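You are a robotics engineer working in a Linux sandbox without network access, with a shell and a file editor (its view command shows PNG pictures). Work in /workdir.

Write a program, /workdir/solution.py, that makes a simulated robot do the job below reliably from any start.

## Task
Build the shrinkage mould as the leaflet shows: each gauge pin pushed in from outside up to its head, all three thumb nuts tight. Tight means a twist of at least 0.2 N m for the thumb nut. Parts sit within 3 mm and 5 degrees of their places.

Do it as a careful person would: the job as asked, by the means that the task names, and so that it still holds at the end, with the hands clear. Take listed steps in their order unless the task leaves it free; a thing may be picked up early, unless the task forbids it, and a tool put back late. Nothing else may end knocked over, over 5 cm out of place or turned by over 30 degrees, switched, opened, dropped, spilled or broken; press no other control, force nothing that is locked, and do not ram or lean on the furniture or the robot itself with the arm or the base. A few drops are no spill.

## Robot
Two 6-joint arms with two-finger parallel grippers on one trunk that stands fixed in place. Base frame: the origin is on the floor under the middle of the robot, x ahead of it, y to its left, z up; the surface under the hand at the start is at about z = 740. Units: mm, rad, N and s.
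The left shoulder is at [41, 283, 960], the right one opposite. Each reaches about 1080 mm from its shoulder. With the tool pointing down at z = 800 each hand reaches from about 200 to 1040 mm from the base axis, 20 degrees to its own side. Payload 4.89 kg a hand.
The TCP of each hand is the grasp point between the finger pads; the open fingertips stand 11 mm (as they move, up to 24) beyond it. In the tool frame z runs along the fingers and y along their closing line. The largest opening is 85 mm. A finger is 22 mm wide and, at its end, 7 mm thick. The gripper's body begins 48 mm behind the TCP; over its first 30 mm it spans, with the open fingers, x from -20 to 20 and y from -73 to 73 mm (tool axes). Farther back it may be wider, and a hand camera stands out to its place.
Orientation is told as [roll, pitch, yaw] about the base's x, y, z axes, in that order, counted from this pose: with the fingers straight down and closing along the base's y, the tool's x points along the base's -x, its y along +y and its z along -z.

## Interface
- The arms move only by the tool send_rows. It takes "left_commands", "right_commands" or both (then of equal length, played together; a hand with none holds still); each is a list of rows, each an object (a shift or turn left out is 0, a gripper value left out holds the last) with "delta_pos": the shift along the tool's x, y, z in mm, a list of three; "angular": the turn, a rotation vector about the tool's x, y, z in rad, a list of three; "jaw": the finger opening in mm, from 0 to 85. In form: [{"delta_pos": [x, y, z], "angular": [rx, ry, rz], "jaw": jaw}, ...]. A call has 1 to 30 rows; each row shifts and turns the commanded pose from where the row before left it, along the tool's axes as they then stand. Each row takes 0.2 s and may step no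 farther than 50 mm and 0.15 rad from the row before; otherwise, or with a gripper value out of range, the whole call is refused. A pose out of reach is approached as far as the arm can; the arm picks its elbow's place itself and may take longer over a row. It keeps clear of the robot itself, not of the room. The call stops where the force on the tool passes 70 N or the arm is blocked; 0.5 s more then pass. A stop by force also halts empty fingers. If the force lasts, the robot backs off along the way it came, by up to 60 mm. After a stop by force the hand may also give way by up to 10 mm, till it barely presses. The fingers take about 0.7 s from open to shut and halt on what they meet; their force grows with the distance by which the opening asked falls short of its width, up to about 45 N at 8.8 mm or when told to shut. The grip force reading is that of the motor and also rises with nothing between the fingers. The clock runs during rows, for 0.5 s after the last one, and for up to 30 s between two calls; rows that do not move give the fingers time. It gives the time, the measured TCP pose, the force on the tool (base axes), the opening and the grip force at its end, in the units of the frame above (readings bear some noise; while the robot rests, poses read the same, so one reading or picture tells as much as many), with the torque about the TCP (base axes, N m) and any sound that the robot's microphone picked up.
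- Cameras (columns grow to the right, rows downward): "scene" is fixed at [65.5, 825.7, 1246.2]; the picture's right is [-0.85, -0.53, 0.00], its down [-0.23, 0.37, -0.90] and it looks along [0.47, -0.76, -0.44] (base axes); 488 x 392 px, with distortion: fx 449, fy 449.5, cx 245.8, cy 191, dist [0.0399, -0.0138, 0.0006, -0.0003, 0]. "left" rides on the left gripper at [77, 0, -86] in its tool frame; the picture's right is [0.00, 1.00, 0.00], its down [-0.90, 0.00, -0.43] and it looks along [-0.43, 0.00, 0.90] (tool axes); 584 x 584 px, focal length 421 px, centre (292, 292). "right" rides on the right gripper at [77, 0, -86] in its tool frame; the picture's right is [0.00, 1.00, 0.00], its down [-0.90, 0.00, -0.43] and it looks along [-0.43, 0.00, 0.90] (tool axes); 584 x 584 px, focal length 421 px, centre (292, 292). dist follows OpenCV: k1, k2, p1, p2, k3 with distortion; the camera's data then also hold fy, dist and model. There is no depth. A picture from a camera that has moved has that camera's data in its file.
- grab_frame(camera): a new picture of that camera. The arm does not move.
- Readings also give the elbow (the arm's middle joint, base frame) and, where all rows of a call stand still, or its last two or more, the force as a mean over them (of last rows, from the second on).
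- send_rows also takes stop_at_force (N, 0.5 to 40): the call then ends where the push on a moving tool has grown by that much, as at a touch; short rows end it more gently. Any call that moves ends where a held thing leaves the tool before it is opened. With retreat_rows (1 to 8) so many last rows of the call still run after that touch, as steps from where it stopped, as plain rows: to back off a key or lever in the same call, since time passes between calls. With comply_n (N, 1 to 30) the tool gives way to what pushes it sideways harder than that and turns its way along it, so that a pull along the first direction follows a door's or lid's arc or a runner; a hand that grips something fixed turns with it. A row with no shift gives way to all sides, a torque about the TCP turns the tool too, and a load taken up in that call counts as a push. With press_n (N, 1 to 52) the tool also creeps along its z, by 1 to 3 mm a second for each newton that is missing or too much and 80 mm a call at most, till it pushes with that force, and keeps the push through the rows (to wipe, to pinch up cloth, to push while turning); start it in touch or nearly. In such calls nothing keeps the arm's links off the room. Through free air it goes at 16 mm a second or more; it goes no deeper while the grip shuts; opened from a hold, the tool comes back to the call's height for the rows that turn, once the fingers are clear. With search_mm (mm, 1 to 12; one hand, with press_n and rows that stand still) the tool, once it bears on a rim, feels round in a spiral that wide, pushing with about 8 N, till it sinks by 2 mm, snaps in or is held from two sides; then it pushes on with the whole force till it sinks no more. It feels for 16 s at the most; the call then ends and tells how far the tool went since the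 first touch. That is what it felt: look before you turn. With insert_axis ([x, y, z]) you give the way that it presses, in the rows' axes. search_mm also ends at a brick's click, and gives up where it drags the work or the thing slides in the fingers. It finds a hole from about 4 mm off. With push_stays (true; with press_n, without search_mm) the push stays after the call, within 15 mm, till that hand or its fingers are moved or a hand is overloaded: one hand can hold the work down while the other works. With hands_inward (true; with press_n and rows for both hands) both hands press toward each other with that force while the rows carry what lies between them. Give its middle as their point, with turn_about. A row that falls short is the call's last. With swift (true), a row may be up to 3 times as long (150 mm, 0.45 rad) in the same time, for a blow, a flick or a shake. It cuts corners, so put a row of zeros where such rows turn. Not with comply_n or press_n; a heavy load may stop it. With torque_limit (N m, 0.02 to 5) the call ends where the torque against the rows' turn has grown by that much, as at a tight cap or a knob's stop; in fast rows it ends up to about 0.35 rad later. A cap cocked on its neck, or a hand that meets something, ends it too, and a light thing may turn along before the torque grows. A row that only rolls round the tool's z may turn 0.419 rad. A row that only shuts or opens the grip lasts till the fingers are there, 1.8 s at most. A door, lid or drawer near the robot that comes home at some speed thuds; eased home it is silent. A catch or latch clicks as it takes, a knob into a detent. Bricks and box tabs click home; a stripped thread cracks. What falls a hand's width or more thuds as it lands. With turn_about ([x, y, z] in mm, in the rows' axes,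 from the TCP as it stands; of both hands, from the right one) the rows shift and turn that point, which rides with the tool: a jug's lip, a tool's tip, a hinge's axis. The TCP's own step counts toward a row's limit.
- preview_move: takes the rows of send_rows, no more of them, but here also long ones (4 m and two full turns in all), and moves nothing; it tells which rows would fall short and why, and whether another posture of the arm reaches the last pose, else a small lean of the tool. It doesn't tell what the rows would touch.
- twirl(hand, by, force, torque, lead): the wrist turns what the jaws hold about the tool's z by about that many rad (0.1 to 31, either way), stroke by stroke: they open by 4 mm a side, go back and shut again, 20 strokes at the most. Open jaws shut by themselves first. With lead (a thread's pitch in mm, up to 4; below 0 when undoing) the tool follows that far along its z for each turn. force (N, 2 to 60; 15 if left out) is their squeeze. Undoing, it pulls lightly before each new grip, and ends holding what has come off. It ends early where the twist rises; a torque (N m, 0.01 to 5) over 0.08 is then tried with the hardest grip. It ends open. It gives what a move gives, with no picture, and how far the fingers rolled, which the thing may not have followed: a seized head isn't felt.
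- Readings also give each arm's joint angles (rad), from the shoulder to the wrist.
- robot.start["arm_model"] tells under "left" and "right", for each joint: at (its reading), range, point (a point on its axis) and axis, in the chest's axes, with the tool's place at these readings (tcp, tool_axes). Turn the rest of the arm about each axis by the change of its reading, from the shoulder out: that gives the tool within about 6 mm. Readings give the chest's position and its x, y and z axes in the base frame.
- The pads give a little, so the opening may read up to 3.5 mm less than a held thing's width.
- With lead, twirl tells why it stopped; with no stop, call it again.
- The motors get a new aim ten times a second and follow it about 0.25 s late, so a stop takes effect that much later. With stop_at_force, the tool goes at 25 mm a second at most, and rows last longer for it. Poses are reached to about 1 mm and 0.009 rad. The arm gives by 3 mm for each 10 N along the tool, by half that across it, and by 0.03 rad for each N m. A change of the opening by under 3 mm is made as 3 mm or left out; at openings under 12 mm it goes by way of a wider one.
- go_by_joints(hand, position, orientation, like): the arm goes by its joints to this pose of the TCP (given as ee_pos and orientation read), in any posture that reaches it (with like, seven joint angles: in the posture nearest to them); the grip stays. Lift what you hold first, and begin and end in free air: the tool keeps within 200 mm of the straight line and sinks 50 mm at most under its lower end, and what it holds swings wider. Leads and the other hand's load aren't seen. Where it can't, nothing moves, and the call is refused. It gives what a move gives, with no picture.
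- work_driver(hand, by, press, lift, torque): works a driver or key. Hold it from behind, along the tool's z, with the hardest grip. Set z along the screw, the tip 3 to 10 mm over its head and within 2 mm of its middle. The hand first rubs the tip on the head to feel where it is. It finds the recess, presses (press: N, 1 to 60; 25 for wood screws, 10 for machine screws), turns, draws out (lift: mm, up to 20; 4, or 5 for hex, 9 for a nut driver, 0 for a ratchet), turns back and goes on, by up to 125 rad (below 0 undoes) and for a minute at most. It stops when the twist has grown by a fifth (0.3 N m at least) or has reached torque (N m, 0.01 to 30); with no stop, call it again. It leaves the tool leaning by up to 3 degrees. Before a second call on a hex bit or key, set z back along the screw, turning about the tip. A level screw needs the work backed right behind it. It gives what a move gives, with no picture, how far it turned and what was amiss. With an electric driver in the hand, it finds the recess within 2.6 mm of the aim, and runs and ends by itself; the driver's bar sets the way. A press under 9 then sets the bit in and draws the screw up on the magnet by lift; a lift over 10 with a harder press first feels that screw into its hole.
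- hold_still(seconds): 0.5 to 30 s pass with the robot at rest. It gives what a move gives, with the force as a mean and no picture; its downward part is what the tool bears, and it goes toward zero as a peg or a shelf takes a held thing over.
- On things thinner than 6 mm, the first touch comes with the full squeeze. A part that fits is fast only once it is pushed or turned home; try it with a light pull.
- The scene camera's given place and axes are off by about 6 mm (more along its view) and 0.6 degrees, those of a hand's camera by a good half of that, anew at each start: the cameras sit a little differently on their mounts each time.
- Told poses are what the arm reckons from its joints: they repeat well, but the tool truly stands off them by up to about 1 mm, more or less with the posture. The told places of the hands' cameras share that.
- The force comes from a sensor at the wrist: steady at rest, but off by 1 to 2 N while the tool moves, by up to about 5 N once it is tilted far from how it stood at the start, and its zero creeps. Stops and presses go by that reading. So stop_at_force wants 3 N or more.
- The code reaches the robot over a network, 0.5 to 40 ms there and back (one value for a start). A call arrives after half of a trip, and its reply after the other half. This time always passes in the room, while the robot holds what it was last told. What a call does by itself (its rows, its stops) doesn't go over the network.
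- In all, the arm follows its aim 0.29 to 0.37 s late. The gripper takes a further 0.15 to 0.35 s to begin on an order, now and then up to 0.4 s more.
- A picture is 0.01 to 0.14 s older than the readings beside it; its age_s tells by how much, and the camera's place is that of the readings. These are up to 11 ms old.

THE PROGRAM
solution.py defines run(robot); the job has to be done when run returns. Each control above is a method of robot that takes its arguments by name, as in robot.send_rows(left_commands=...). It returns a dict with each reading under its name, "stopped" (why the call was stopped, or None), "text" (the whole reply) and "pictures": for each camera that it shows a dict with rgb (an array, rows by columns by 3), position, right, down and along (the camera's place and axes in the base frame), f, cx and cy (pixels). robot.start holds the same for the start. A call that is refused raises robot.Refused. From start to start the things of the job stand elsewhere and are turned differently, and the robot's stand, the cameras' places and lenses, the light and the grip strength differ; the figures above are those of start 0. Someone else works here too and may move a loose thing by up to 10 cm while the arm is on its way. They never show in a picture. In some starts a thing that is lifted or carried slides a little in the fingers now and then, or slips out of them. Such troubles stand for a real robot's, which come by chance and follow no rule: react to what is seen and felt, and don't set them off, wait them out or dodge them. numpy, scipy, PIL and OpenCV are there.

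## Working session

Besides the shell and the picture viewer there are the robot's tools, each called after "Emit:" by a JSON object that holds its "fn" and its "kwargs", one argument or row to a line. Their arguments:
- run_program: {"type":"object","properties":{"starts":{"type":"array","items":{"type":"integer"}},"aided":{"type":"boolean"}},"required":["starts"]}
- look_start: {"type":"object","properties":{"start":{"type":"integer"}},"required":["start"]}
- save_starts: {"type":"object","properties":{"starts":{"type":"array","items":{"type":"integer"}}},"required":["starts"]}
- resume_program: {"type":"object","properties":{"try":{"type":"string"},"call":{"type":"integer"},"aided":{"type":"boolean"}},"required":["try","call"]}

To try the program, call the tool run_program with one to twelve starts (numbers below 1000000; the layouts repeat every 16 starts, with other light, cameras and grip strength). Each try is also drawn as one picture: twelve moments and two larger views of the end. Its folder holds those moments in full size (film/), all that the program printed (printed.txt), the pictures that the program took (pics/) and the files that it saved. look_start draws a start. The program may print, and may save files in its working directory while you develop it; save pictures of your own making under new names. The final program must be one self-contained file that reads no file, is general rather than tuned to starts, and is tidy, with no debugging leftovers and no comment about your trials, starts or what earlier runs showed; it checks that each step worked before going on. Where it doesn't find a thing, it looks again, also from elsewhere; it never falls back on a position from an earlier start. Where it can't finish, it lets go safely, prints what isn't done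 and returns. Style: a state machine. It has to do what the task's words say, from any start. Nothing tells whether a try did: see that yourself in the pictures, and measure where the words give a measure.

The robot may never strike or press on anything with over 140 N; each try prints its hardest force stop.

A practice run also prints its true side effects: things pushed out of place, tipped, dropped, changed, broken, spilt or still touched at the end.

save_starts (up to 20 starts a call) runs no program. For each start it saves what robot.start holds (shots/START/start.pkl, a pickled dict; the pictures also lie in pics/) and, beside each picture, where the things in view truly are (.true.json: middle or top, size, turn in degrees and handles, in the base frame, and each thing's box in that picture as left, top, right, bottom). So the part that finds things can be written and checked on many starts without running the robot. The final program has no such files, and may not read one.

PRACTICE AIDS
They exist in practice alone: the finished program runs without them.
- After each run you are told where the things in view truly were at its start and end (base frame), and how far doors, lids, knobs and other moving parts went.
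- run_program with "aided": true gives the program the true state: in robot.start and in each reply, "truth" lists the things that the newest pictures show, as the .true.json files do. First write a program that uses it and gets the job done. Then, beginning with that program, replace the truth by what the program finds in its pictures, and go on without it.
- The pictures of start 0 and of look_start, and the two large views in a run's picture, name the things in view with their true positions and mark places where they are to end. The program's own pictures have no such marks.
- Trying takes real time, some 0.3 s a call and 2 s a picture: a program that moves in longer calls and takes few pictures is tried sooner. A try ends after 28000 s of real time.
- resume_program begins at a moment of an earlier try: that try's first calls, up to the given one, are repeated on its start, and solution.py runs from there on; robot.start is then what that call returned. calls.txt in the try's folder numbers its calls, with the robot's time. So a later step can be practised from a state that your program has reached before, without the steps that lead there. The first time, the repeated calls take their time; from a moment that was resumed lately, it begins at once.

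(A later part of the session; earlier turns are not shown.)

View /workdir/view/m0.png

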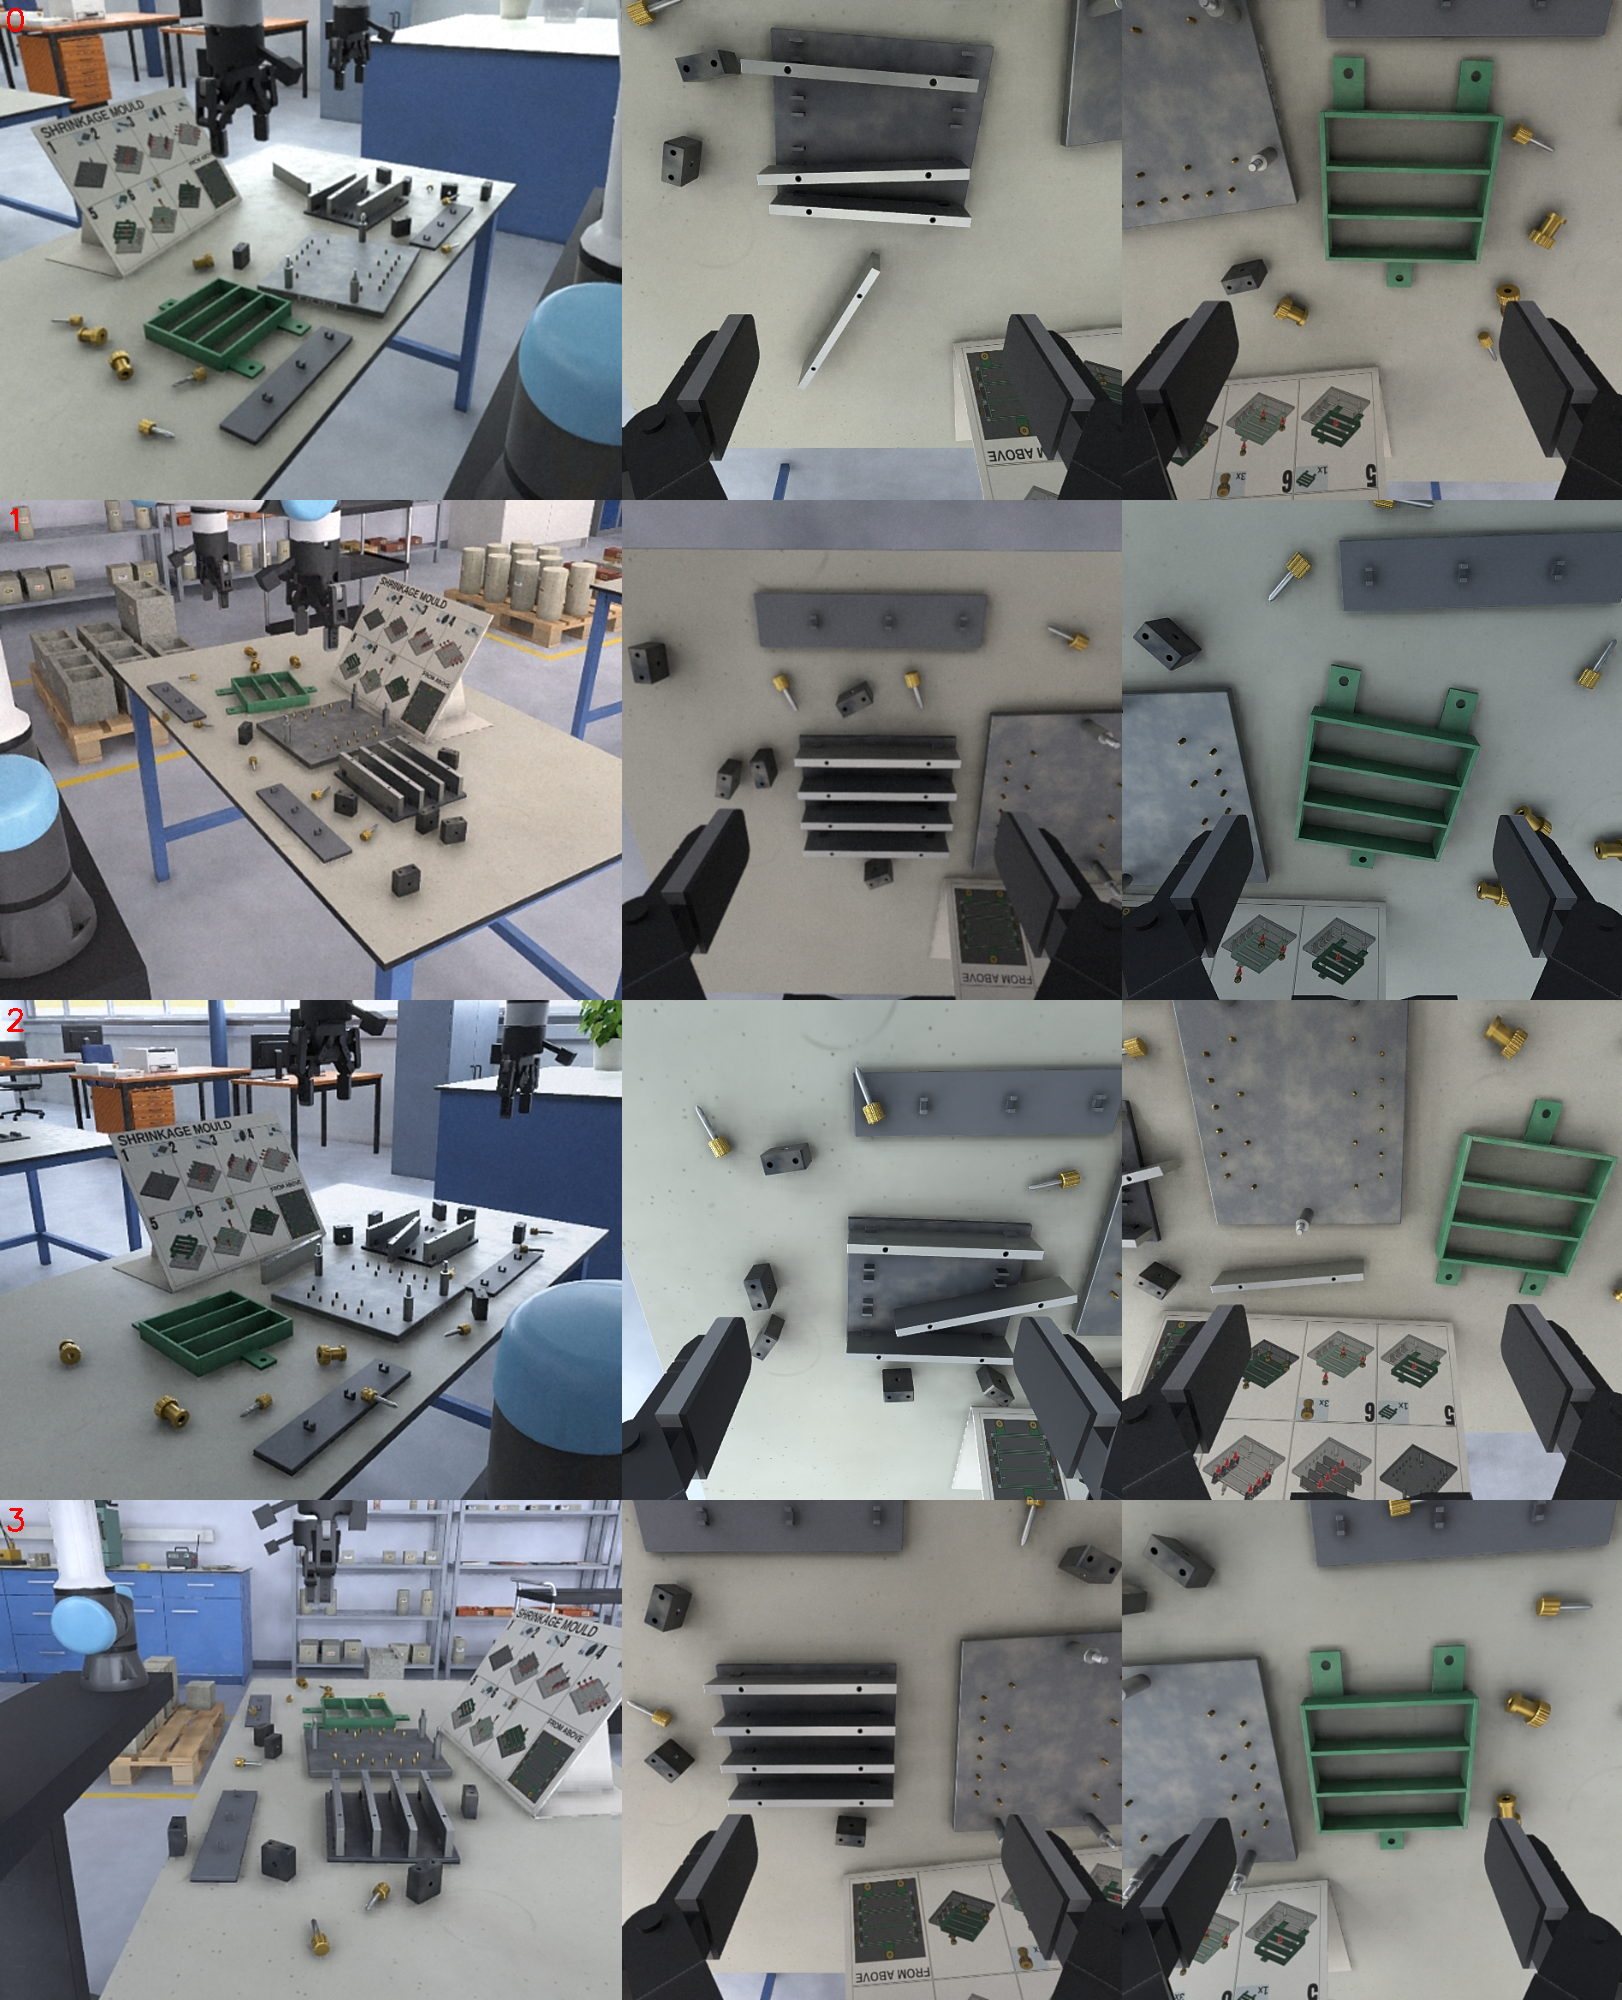

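View /workdir/view/m1.png

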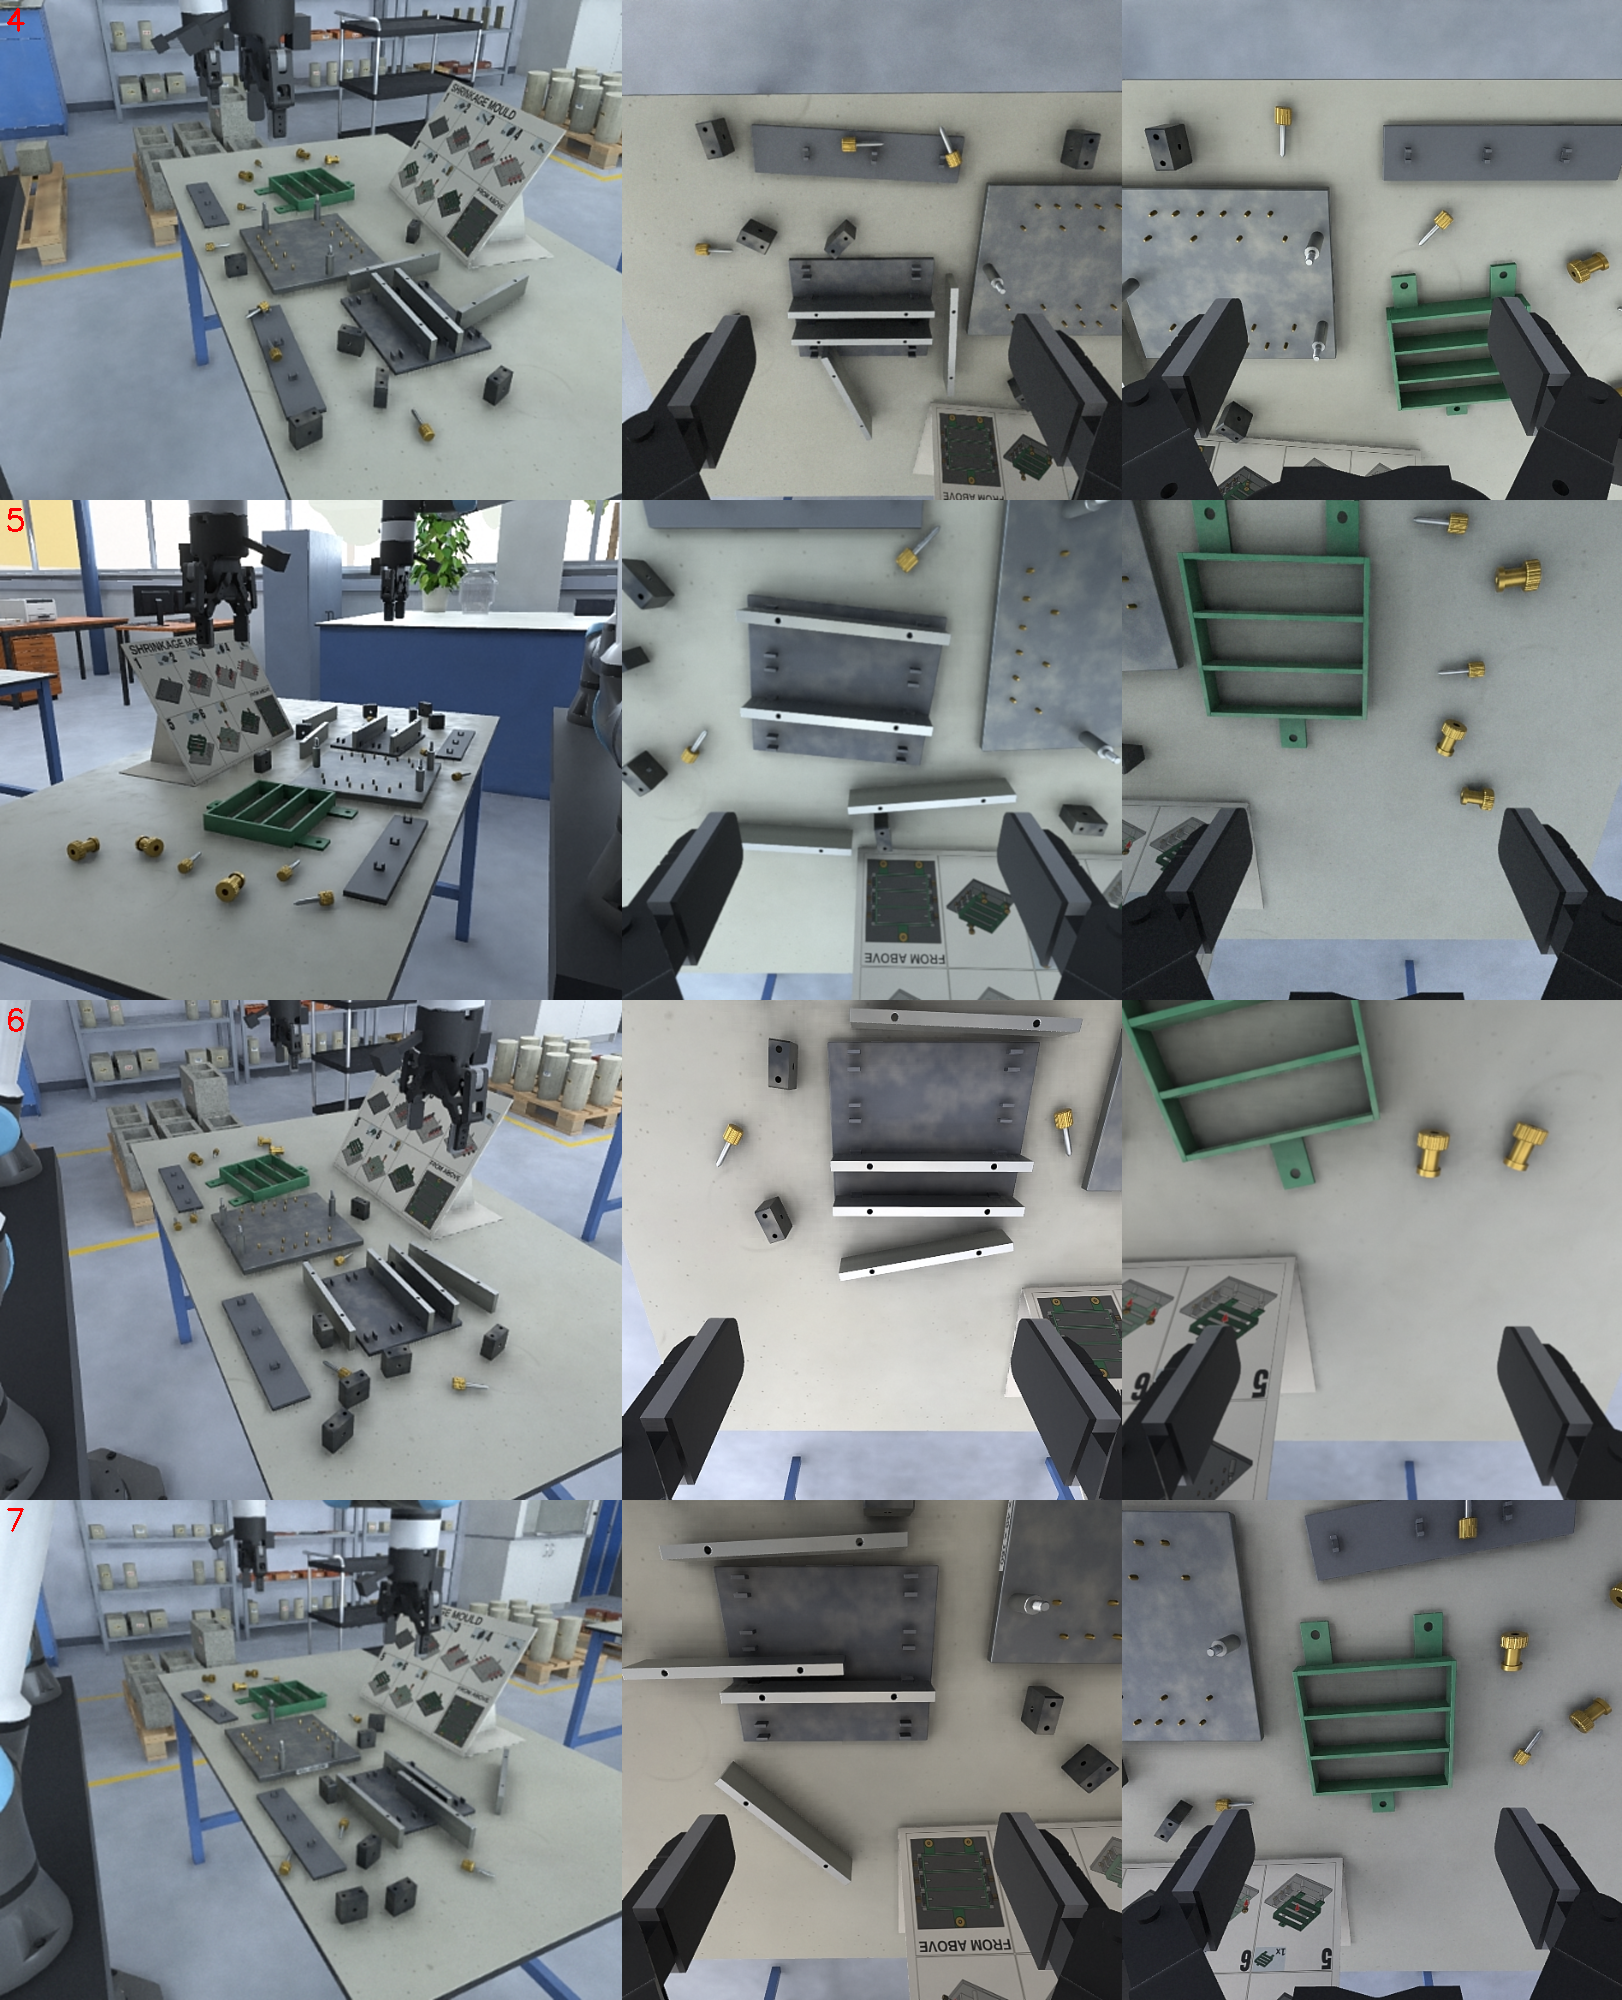

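View /workdir/view/m2.png

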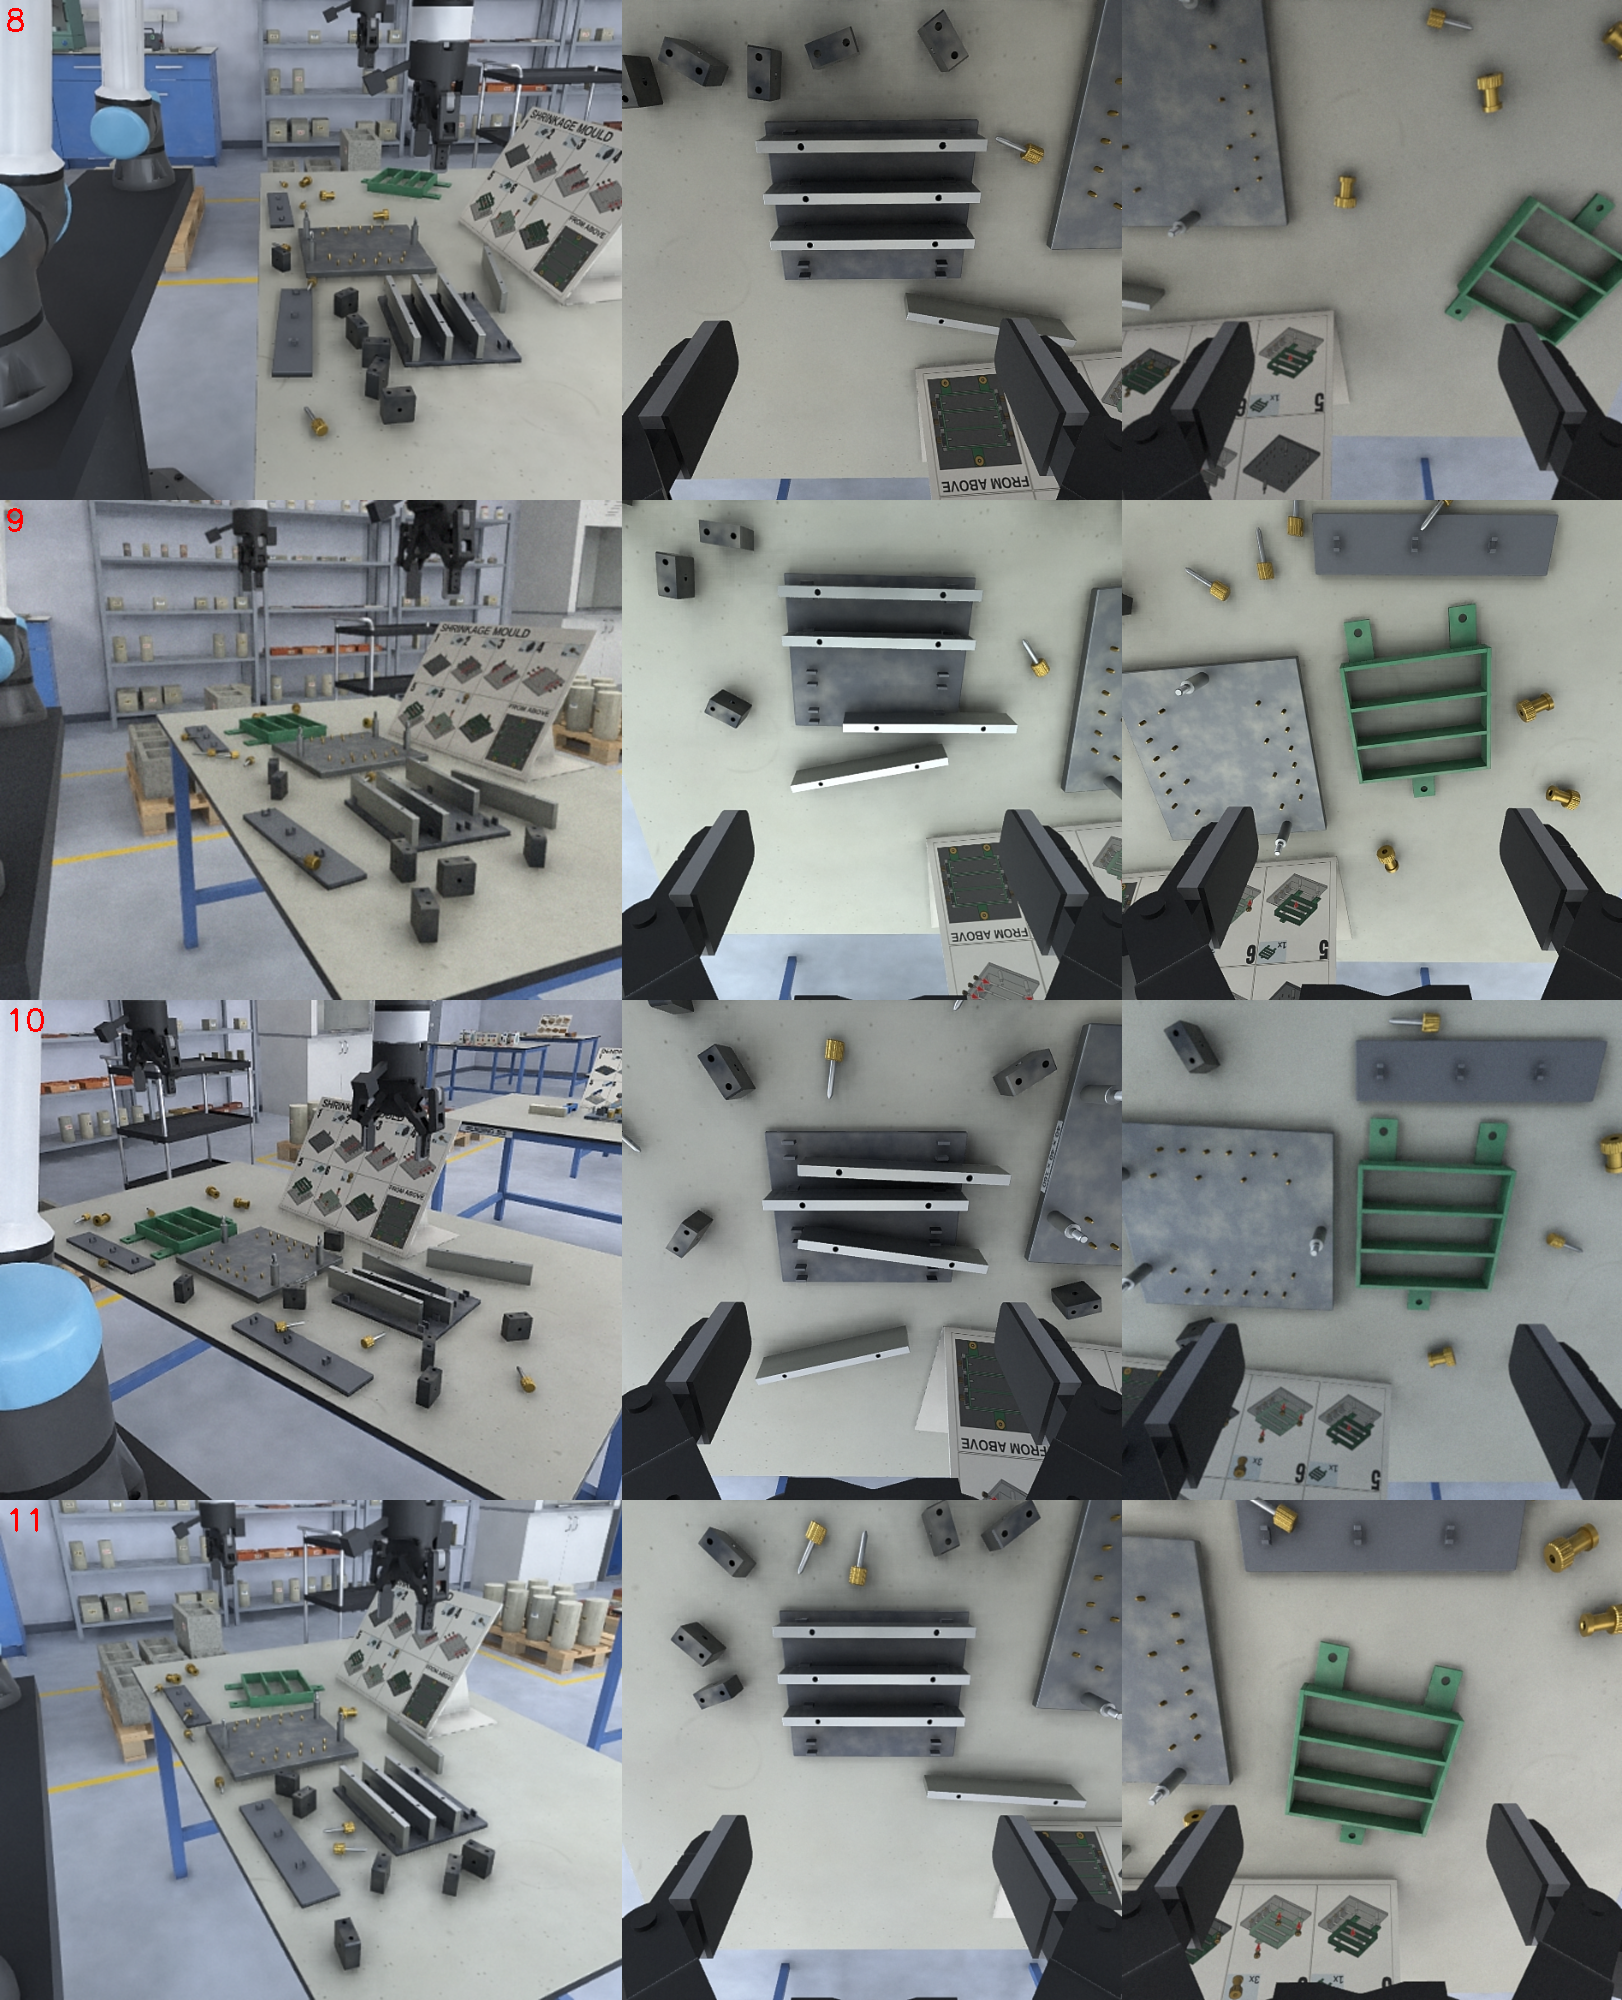

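View /workdir/view/m3.png

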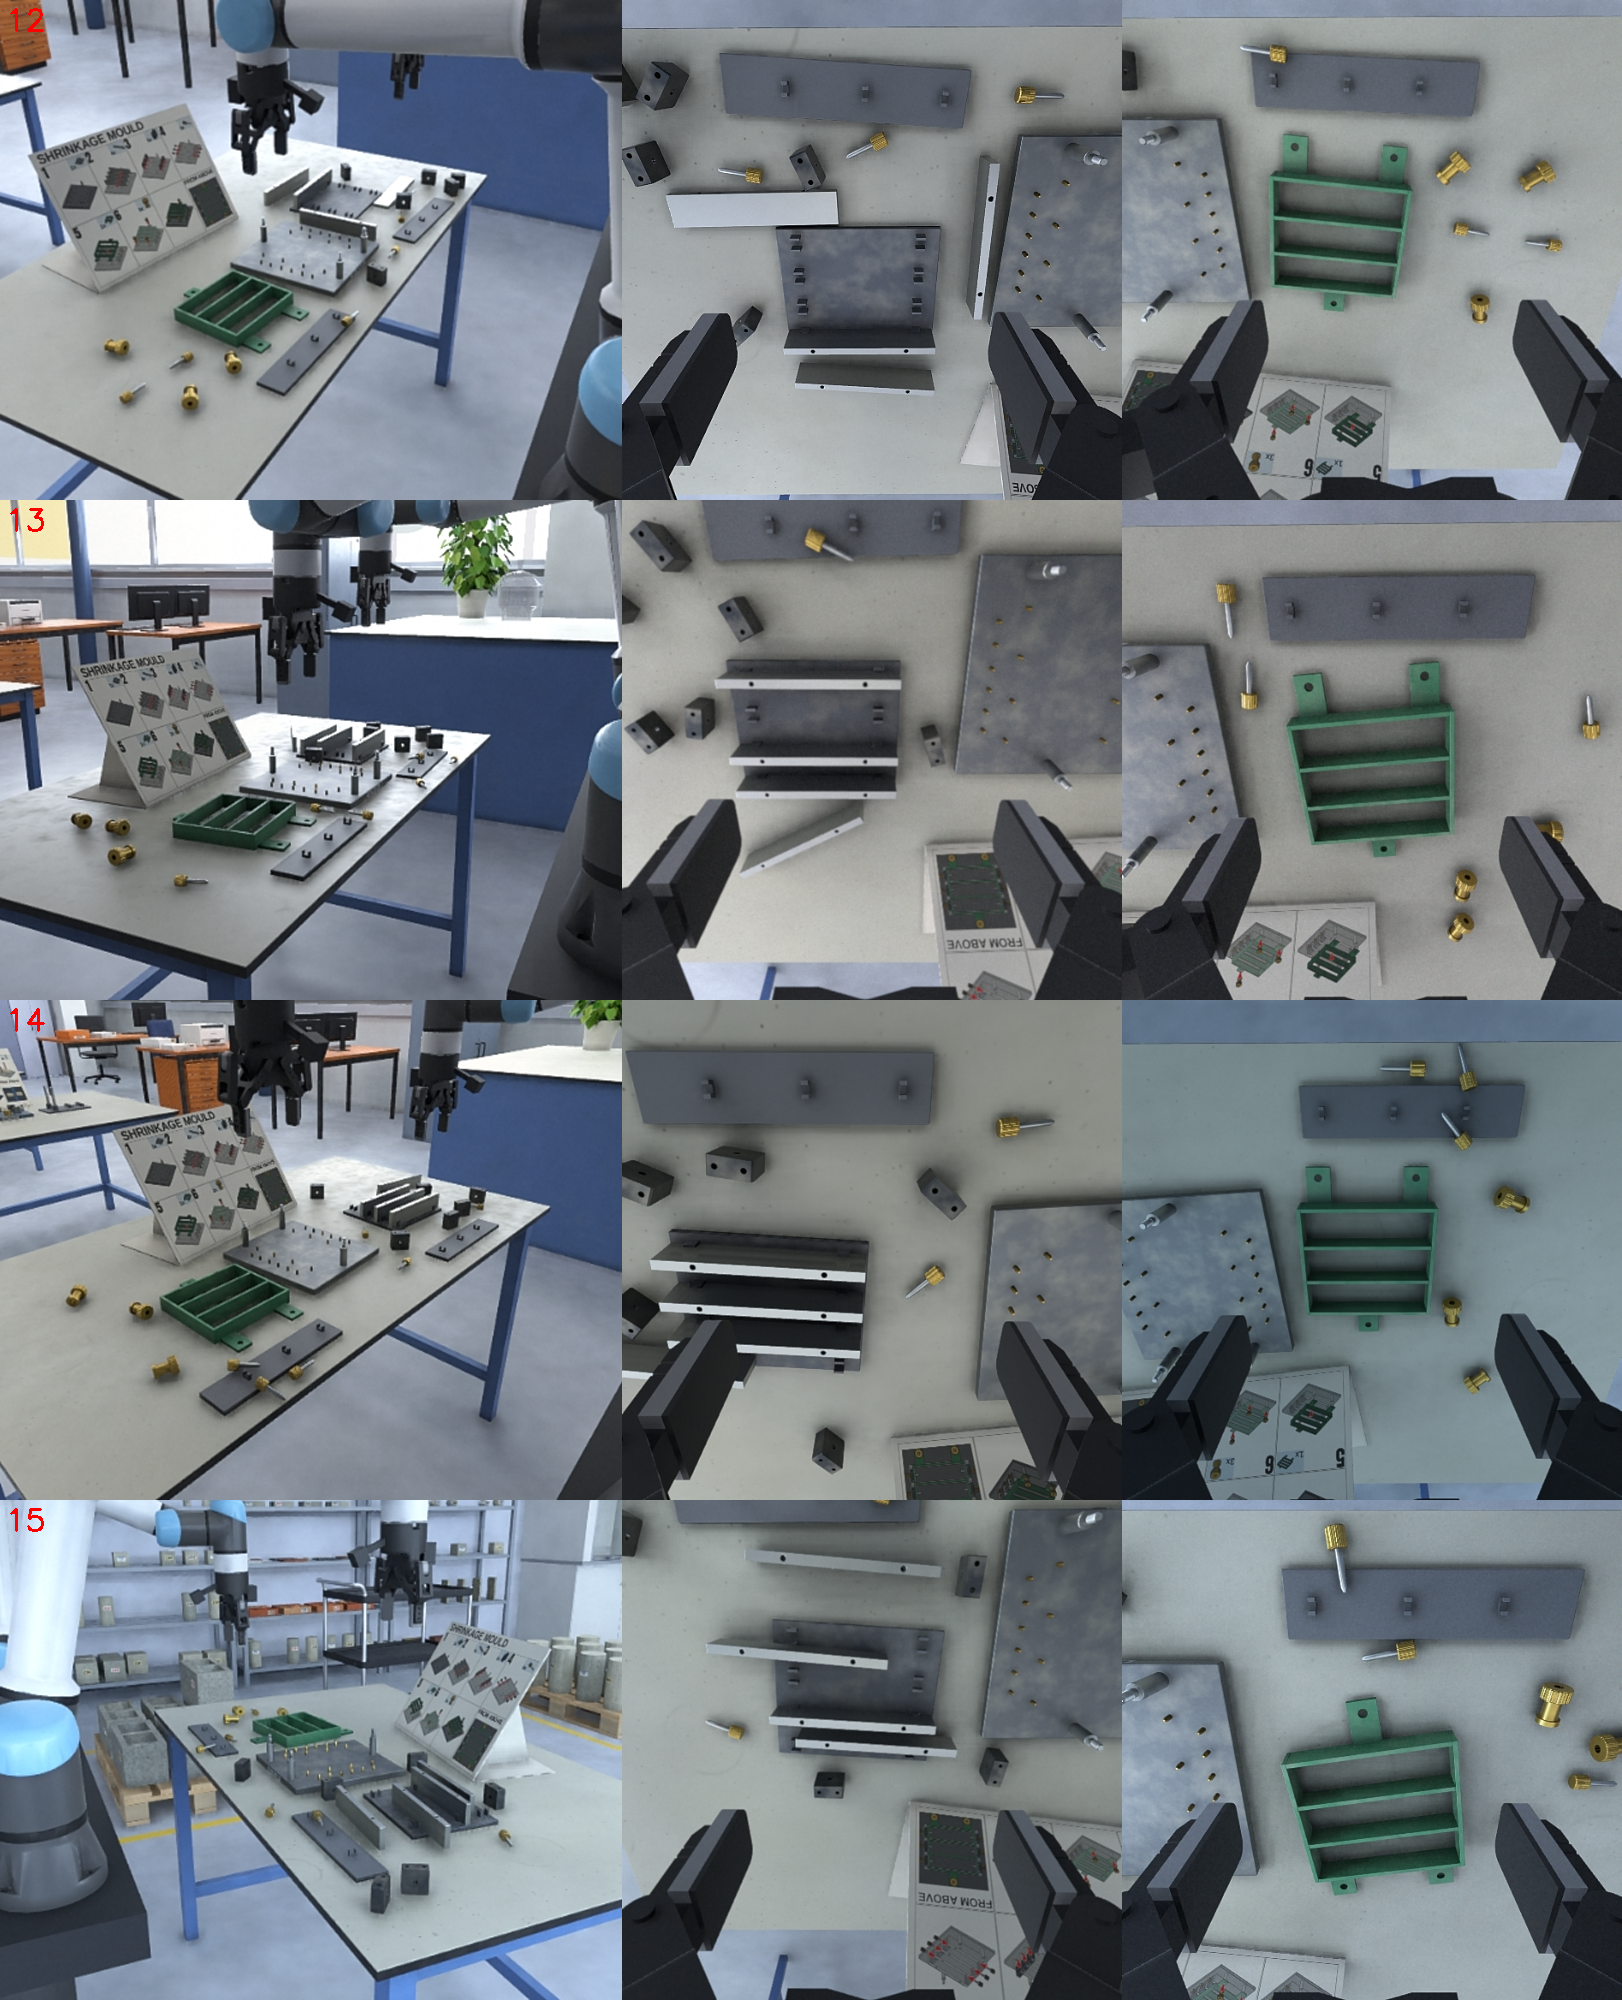

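```bash
cd /workdir; cat > dev/lst.py <<'E'
import json
for s in range(16):
    t={}
    for c in ['scene','left','right']:
        for th in json.load(open(f'shots/{s}/pics/000_{c}.true.json'))['things']:
            t[(th['name'],tuple(th['centre']))]=th
    print('start',s)
    for n in sorted(set(k[0] for k in t)):
        print('  ',n[:10],' '.join('(%d,%d,%d y%d%s)'%(*v['centre'],v['yaw'],' T%d'%v['tilt'] if v['tilt'] else '') for k,v in t.items() if k[0]==n))
E
python3 dev/lst.py
```

```text
start 0
   end block (482,-211,760 y148) (688,69,760 y-166) (388,-506,760 y-177) (569,-443,760 y10) (651,-486,760 y72) (465,-459,760 y112)
   gauge pin (805,371,748 y-152) (539,380,748 y-115) (504,472,748 y7) (366,-195,748 y69) (444,-416,761 y0 T38)
   mould base (507,-3,778 y-172)
   mould wall (576,-309,768 y-94) (847,-343,760 y-29) (660,-308,768 y-88) (698,-301,768 y-94)
start 1
   end block (869,-286,760 y26) (571,34,760 y132) (564,-546,760 y-95) (604,-317,760 y29) (713,-482,760 y-105) (696,-434,760 y96)
   gauge pin (591,436,748 y-22) (461,243,748 y-99 T150) (519,143,748 y134) (603,-398,748 y-157) (533,-82,748 y68)
   mould base (745,-34,778 y92)
   mould wall (674,-290,768 y-90) (720,-290,768 y-90) (766,-290,768 y-90) (812,-290,768 y-90)
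start 2
   end block (727,-255,760 y-37) (347,-102,760 y-146) (727,-382,760 y-177) (433,-496,760 y8) (647,-543,760 y-125) (576,-540,760 y-82)
   gauge pin (345,-14,748 y-111) (332,220,756 y1) (450,316,748 y-91) (409,-570,748 y22) (460,-231,748 y103)
   mould base (525,-50,778 y-90)
   mould wall (519,-342,768 y-92) (597,-293,768 y-77) (720,-80,760 y-85) (657,-348,768 y-92)
start 3
   end block (437,167,760 y-39) (668,-347,760 y-52) (774,-133,760 y-7) (361,-249,760 y5) (461,101,760 y157) (497,-307,760 y61)
   gauge pin (393,365,756 y-79) (565,609,748 y-52) (473,503,748 y-90) (610,-365,748 y60) (545,-428,748 y-79)
   mould base (649,111,778 y93)
   mould wall (573,-178,768 y-90) (619,-178,768 y-90) (665,-178,768 y-90) (711,-178,768 y-90)
start 4
   end block (667,-372,760 y150) (946,15,760 y131) (671,-266,760 y-134) (560,15,760 y-89) (545,-402,760 y-81) (819,-426,760 y-68)
   gauge pin (761,547,748 y92) (548,124,748 y173) (654,283,748 y140) (556,-135,756 y27) (692,-436,748 y-94)
   mould base (718,42,778 y179)
   mould wall (832,-111,760 y-177) (770,-240,768 y-90) (816,-240,768 y-90) (935,-263,765 y19 T3)
start 5
   end block (714,44,760 y-5) (731,-207,760 y-81) (445,-435,760 y-54) (504,-571,760 y55) (647,-490,760 y120) (519,-480,760 y-161)
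   gauge pin (616,433,748 y95) (481,400,748 y85) (423,459,748 y-141) (413,-176,748 y-46) (323,-65,748 y56)
   mould base (492,17,778 y-88)
   mould wall (480,-246,768 y-96) (742,-344,760 y-94) (572,-256,768 y-96) (678,-151,760 y-85)
start 6
   end block (510,-328,760 y-3) (749,-7,760 y-160) (578,-430,760 y82) (500,-451,760 y98) (731,-456,760 y109) (451,-501,760 y112)
   gauge pin (419,140,748 y-109) (551,453,748 y67) (377,122,748 y-93) (641,-147,748 y-158) (499,-398,748 y-64)
   mould base (575,0,778 y-90)
   mould wall (545,-269,760 y88) (774,-289,760 y101) (666,-290,768 y-90) (712,-290,768 y-90)
start 7
   end block (739,-80,760 y88) (806,-14,760 y-128) (458,-507,760 y-96) (526,-522,760 y-83) (561,-236,760 y179) (536,-422,760 y113)
   gauge pin (465,333,756 y5) (708,436,748 y-26) (790,64,748 y-86) (535,-342,748 y52) (670,-514,748 y119)
   mould base (580,-9,778 y-1)
   mould wall (595,-319,760 y92) (692,-373,768 y91) (716,-290,768 y-90) (881,-346,760 y42)
start 8
   end block (497,-182,760 y126) (394,1,760 y-148) (501,-271,760 y-162) (518,-330,760 y81) (524,-443,760 y93) (509,-388,760 y148)
   gauge pin (415,556,748 y-69) (463,367,748 y-102 T180) (396,94,748 y-45) (444,-94,750 y74 T6) (583,-100,748 y68)
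   mould base (563,64,778 y-89)
   mould wall (574,-240,768 y-90) (620,-240,768 y-90) (666,-240,768 y-90) (776,-107,760 y-102)
start 9
   end block (559,-452,760 y172) (509,-133,760 y-37) (517,-563,760 y-18) (524,-53,760 y158) (593,-510,760 y-101) (733,-481,760 y149)
   gauge pin (479,121,748 y4) (438,301,750 y142 T6) (438,160,748 y-7 T90) (506,56,748 y57) (676,-130,748 y39)
   mould base (719,46,778 y95)
   mould wall (609,-305,768 y-91) (654,-306,768 y-91) (748,-248,768 y89) (813,-318,760 y102)
start 10
   end block (556,-250,760 y33) (793,-147,760 y17) (451,-80,760 y115) (556,-512,760 y-62) (711,-579,760 y-129) (489,-552,760 y96)
   gauge pin (427,132,748 y88) (664,336,748 y-112) (525,410,748 y17) (488,-303,756 y150) (554,-420,748 y170)
   mould base (638,-79,778 y-3)
   mould wall (641,-354,768 y87) (670,-390,768 y-90) (725,-361,768 y-98) (877,-434,760 y-74)
start 11
   end block (536,-180,760 y-66) (534,-116,760 y-142) (556,-379,760 y135) (457,-465,760 y170) (640,-423,760 y135) (691,-412,760 y-160)
   gauge pin (435,164,748 y93) (450,255,756 y61) (424,467,748 y51) (559,-253,748 y-11) (433,-53,748 y81)
   mould base (592,67,778 y87)
   mould wall (624,-240,768 y-90) (670,-240,768 y-90) (716,-240,768 y-90) (820,-77,760 y-94)
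start 12
   end block (549,-31,760 y-101) (626,-565,760 y101) (842,-493,760 y44) (631,-391,760 y-68) (548,-577,760 y-70) (551,-527,760 y-128)
   gauge pin (761,470,748 y82) (743,374,748 y-102) (533,127,756 y81) (562,-150,748 y-92) (613,-330,748 y115 T120)
   mould base (725,-50,778 y-90)
   mould wall (683,-461,745 y-89 T90) (721,-195,760 y-178) (938,-334,760 y85) (862,-340,768 y-90)
start 13
   end block (757,-248,760 y-73) (547,-527,760 y-55) (723,-525,760 y-99) (612,-460,760 y-64) (599,-594,760 y-42) (741,-588,760 y-61)
   gauge pin (592,49,748 y-8) (629,408,748 y18) (521,40,748 y177) (471,-183,748 y-54) (546,-364,756 y-116)
   mould base (675,-100,778 y-90)
   mould wall (674,-390,768 y-90) (903,-420,760 y-60) (766,-390,768 y-90) (812,-390,768 y-90)
start 14
   end block (647,-333,760 y155) (656,-63,760 y-42) (1008,-181,760 y131) (661,-446,760 y-87) (629,-244,760 y-9) (788,-380,760 y-45)
   gauge pin (526,389,748 y89) (588,450,756 y41) (524,455,750 y17 T20) (598,9,748 y-83) (644,-398,748 y-161)
   mould base (790,113,778 y94)
   mould wall (722,-229,768 y-94) (768,-232,768 y-94) (813,-235,768 y-94) (852,-358,767 y87 T4)
start 15
   end block (807,-147,760 y81) (457,-31,760 y137) (579,-204,760 y-94) (835,-365,760 y-1) (537,-564,760 y-119) (473,-578,760 y-43)
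   gauge pin (644,435,748 y-93) (510,215,748 y101) (436,174,750 y-172 T6) (449,-217,748 y-120) (756,-500,748 y67)
   mould base (643,-51,778 y-90)
   mould wall (567,-335,760 y-95) (657,-388,768 y-95) (737,-330,768 y-94) (767,-302,768 y-94)
```

```bash
cd /workdir; cat > dev/xlib.py <<'E'
import numpy as np, cv2, time, pickle
from scipy.spatial.transform import Rotation as Rot
R0=np.diag([-1.,1.,-1.])
def rpy2R(o): return Rot.from_euler('xyz',o).as_matrix()@R0
def R2rpy(R): return Rot.from_matrix(R@R0).as_euler('xyz')
def rz(a): return Rot.from_rotvec([0,0,a]).as_matrix()
def ry(a): return Rot.from_rotvec([0,a,0]).as_matrix()
def rx(a): return Rot.from_rotvec([a,0,0]).as_matrix()
def down(yaw,pitch=0,roll=0): return rz(np.radians(yaw))@ry(np.radians(pitch))@rx(np.radians(roll))@R0
np.set_printoptions(precision=3,suppress=True,linewidth=200)
class X:
    def __init__(s,robot):
        s.r=robot; s.last=robot.start; s.st=dict(robot.start); s.n=0; s.pics=[]
    def upd(s,rep):
        s.last=rep; s.st.update(rep); return rep
    def pose(s,h): return np.array(s.st[h+'_ee_pos'],float),rpy2R(s.st[h+'_orientation'])
    def rows(s,h,p,R,jaw=None,step=45,astep=0.14):
        p0,Ra=s.pose(h); p=np.array(p,float)
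        if R is None: R=Ra
        rv=Rot.from_matrix(Ra.T@R).as_rotvec()
        n=int(max(1,np.ceil(np.linalg.norm(p-p0)/step),np.ceil(np.linalg.norm(rv)/astep)))
        rows=[]
        for i in range(n):
            Ri=Ra@Rot.from_rotvec(rv*i/n).as_matrix()
            r={'delta_pos':(Ri.T@(p-p0)/n).tolist(),'angular':(rv/n).tolist()}
            if jaw is not None: r['jaw']=float(jaw)
            rows.append(r)
        return rows
    def move(s,h,p,R=None,jaw=None,step=45,astep=0.14,tail=0,quiet=False,**kw):
        if R is None: R=s.pose(h)[1]
        rows=s.rows(h,p,R,jaw,step,astep)+[{}]*tail
        for i in range(0,len(rows),30):
            rep=s.upd(s.r.send_rows(**{h+'_commands':rows[i:i+30]},**kw))
            if rep['stopped']: break
        p1,R1=s.pose(h)
        if not quiet: print('move',h,np.array(p,float),'err',p1-p,Rot.from_matrix(R1@R.T).as_rotvec(),'F',rep[h+'_ft_force'],'w',rep[h+'_width'],'t',rep['clock'],rep['stopped'] or '')
        return rep
    def jaw(s,h,w):
        rep=s.upd(s.r.send_rows(**{h+'_commands':[{'jaw':float(w)}]}))
        print('jaw',w,rep[h+'_width'],rep[h+'_grasp_force'],rep[h+'_ft_force'],rep['clock'],rep['stopped'] or '')
        return rep
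    def pic(s,c):
        rep=s.upd(s.r.grab_frame(camera=c)); return rep['pictures'][c]
E
cat > dev/e1.py <<'E'
def run(robot):
    x=X(robot)
    t=time.time()
    r=x.move('right',[500,-420,1050],down(0)); print(r['text']); print(r.keys(), r['pictures'].keys(), time.time()-t)
    for y in (140,20,-90):
        x.move('left',[740,y,985],down(0,-28),tail=2); t=time.time(); x.pic('left'); print(x.last['text'],time.time()-t)
        x.move('left',[745,y,905],down(0,-28),tail=2); x.pic('left')
    x.move('left',[650,0,1000],down(0),tail=2)
    for p,R in [([507,-3,960],down(0)),([507,-3,900],down(0,20)),([507,-3,900],down(90,20)),([507,100,860],down(-90,0)),([450,-3,850],down(0,-20)),([610,260,900],down(0,20)),([600,260,850],down(-90,-10)),([650,420,800],down(0,0)),([650,420,800],down(0,25)),([650,420,800],down(-90,0)),([539,380,790],down(0,0)),([688,69,830],down(0,0))]:
        x.move('left',p,R,tail=2); x.pic('left'); print(x.st['left_joint angles'])
E
cat dev/xlib.py dev/e1.py > solution.py
```

```text
(no output)
```

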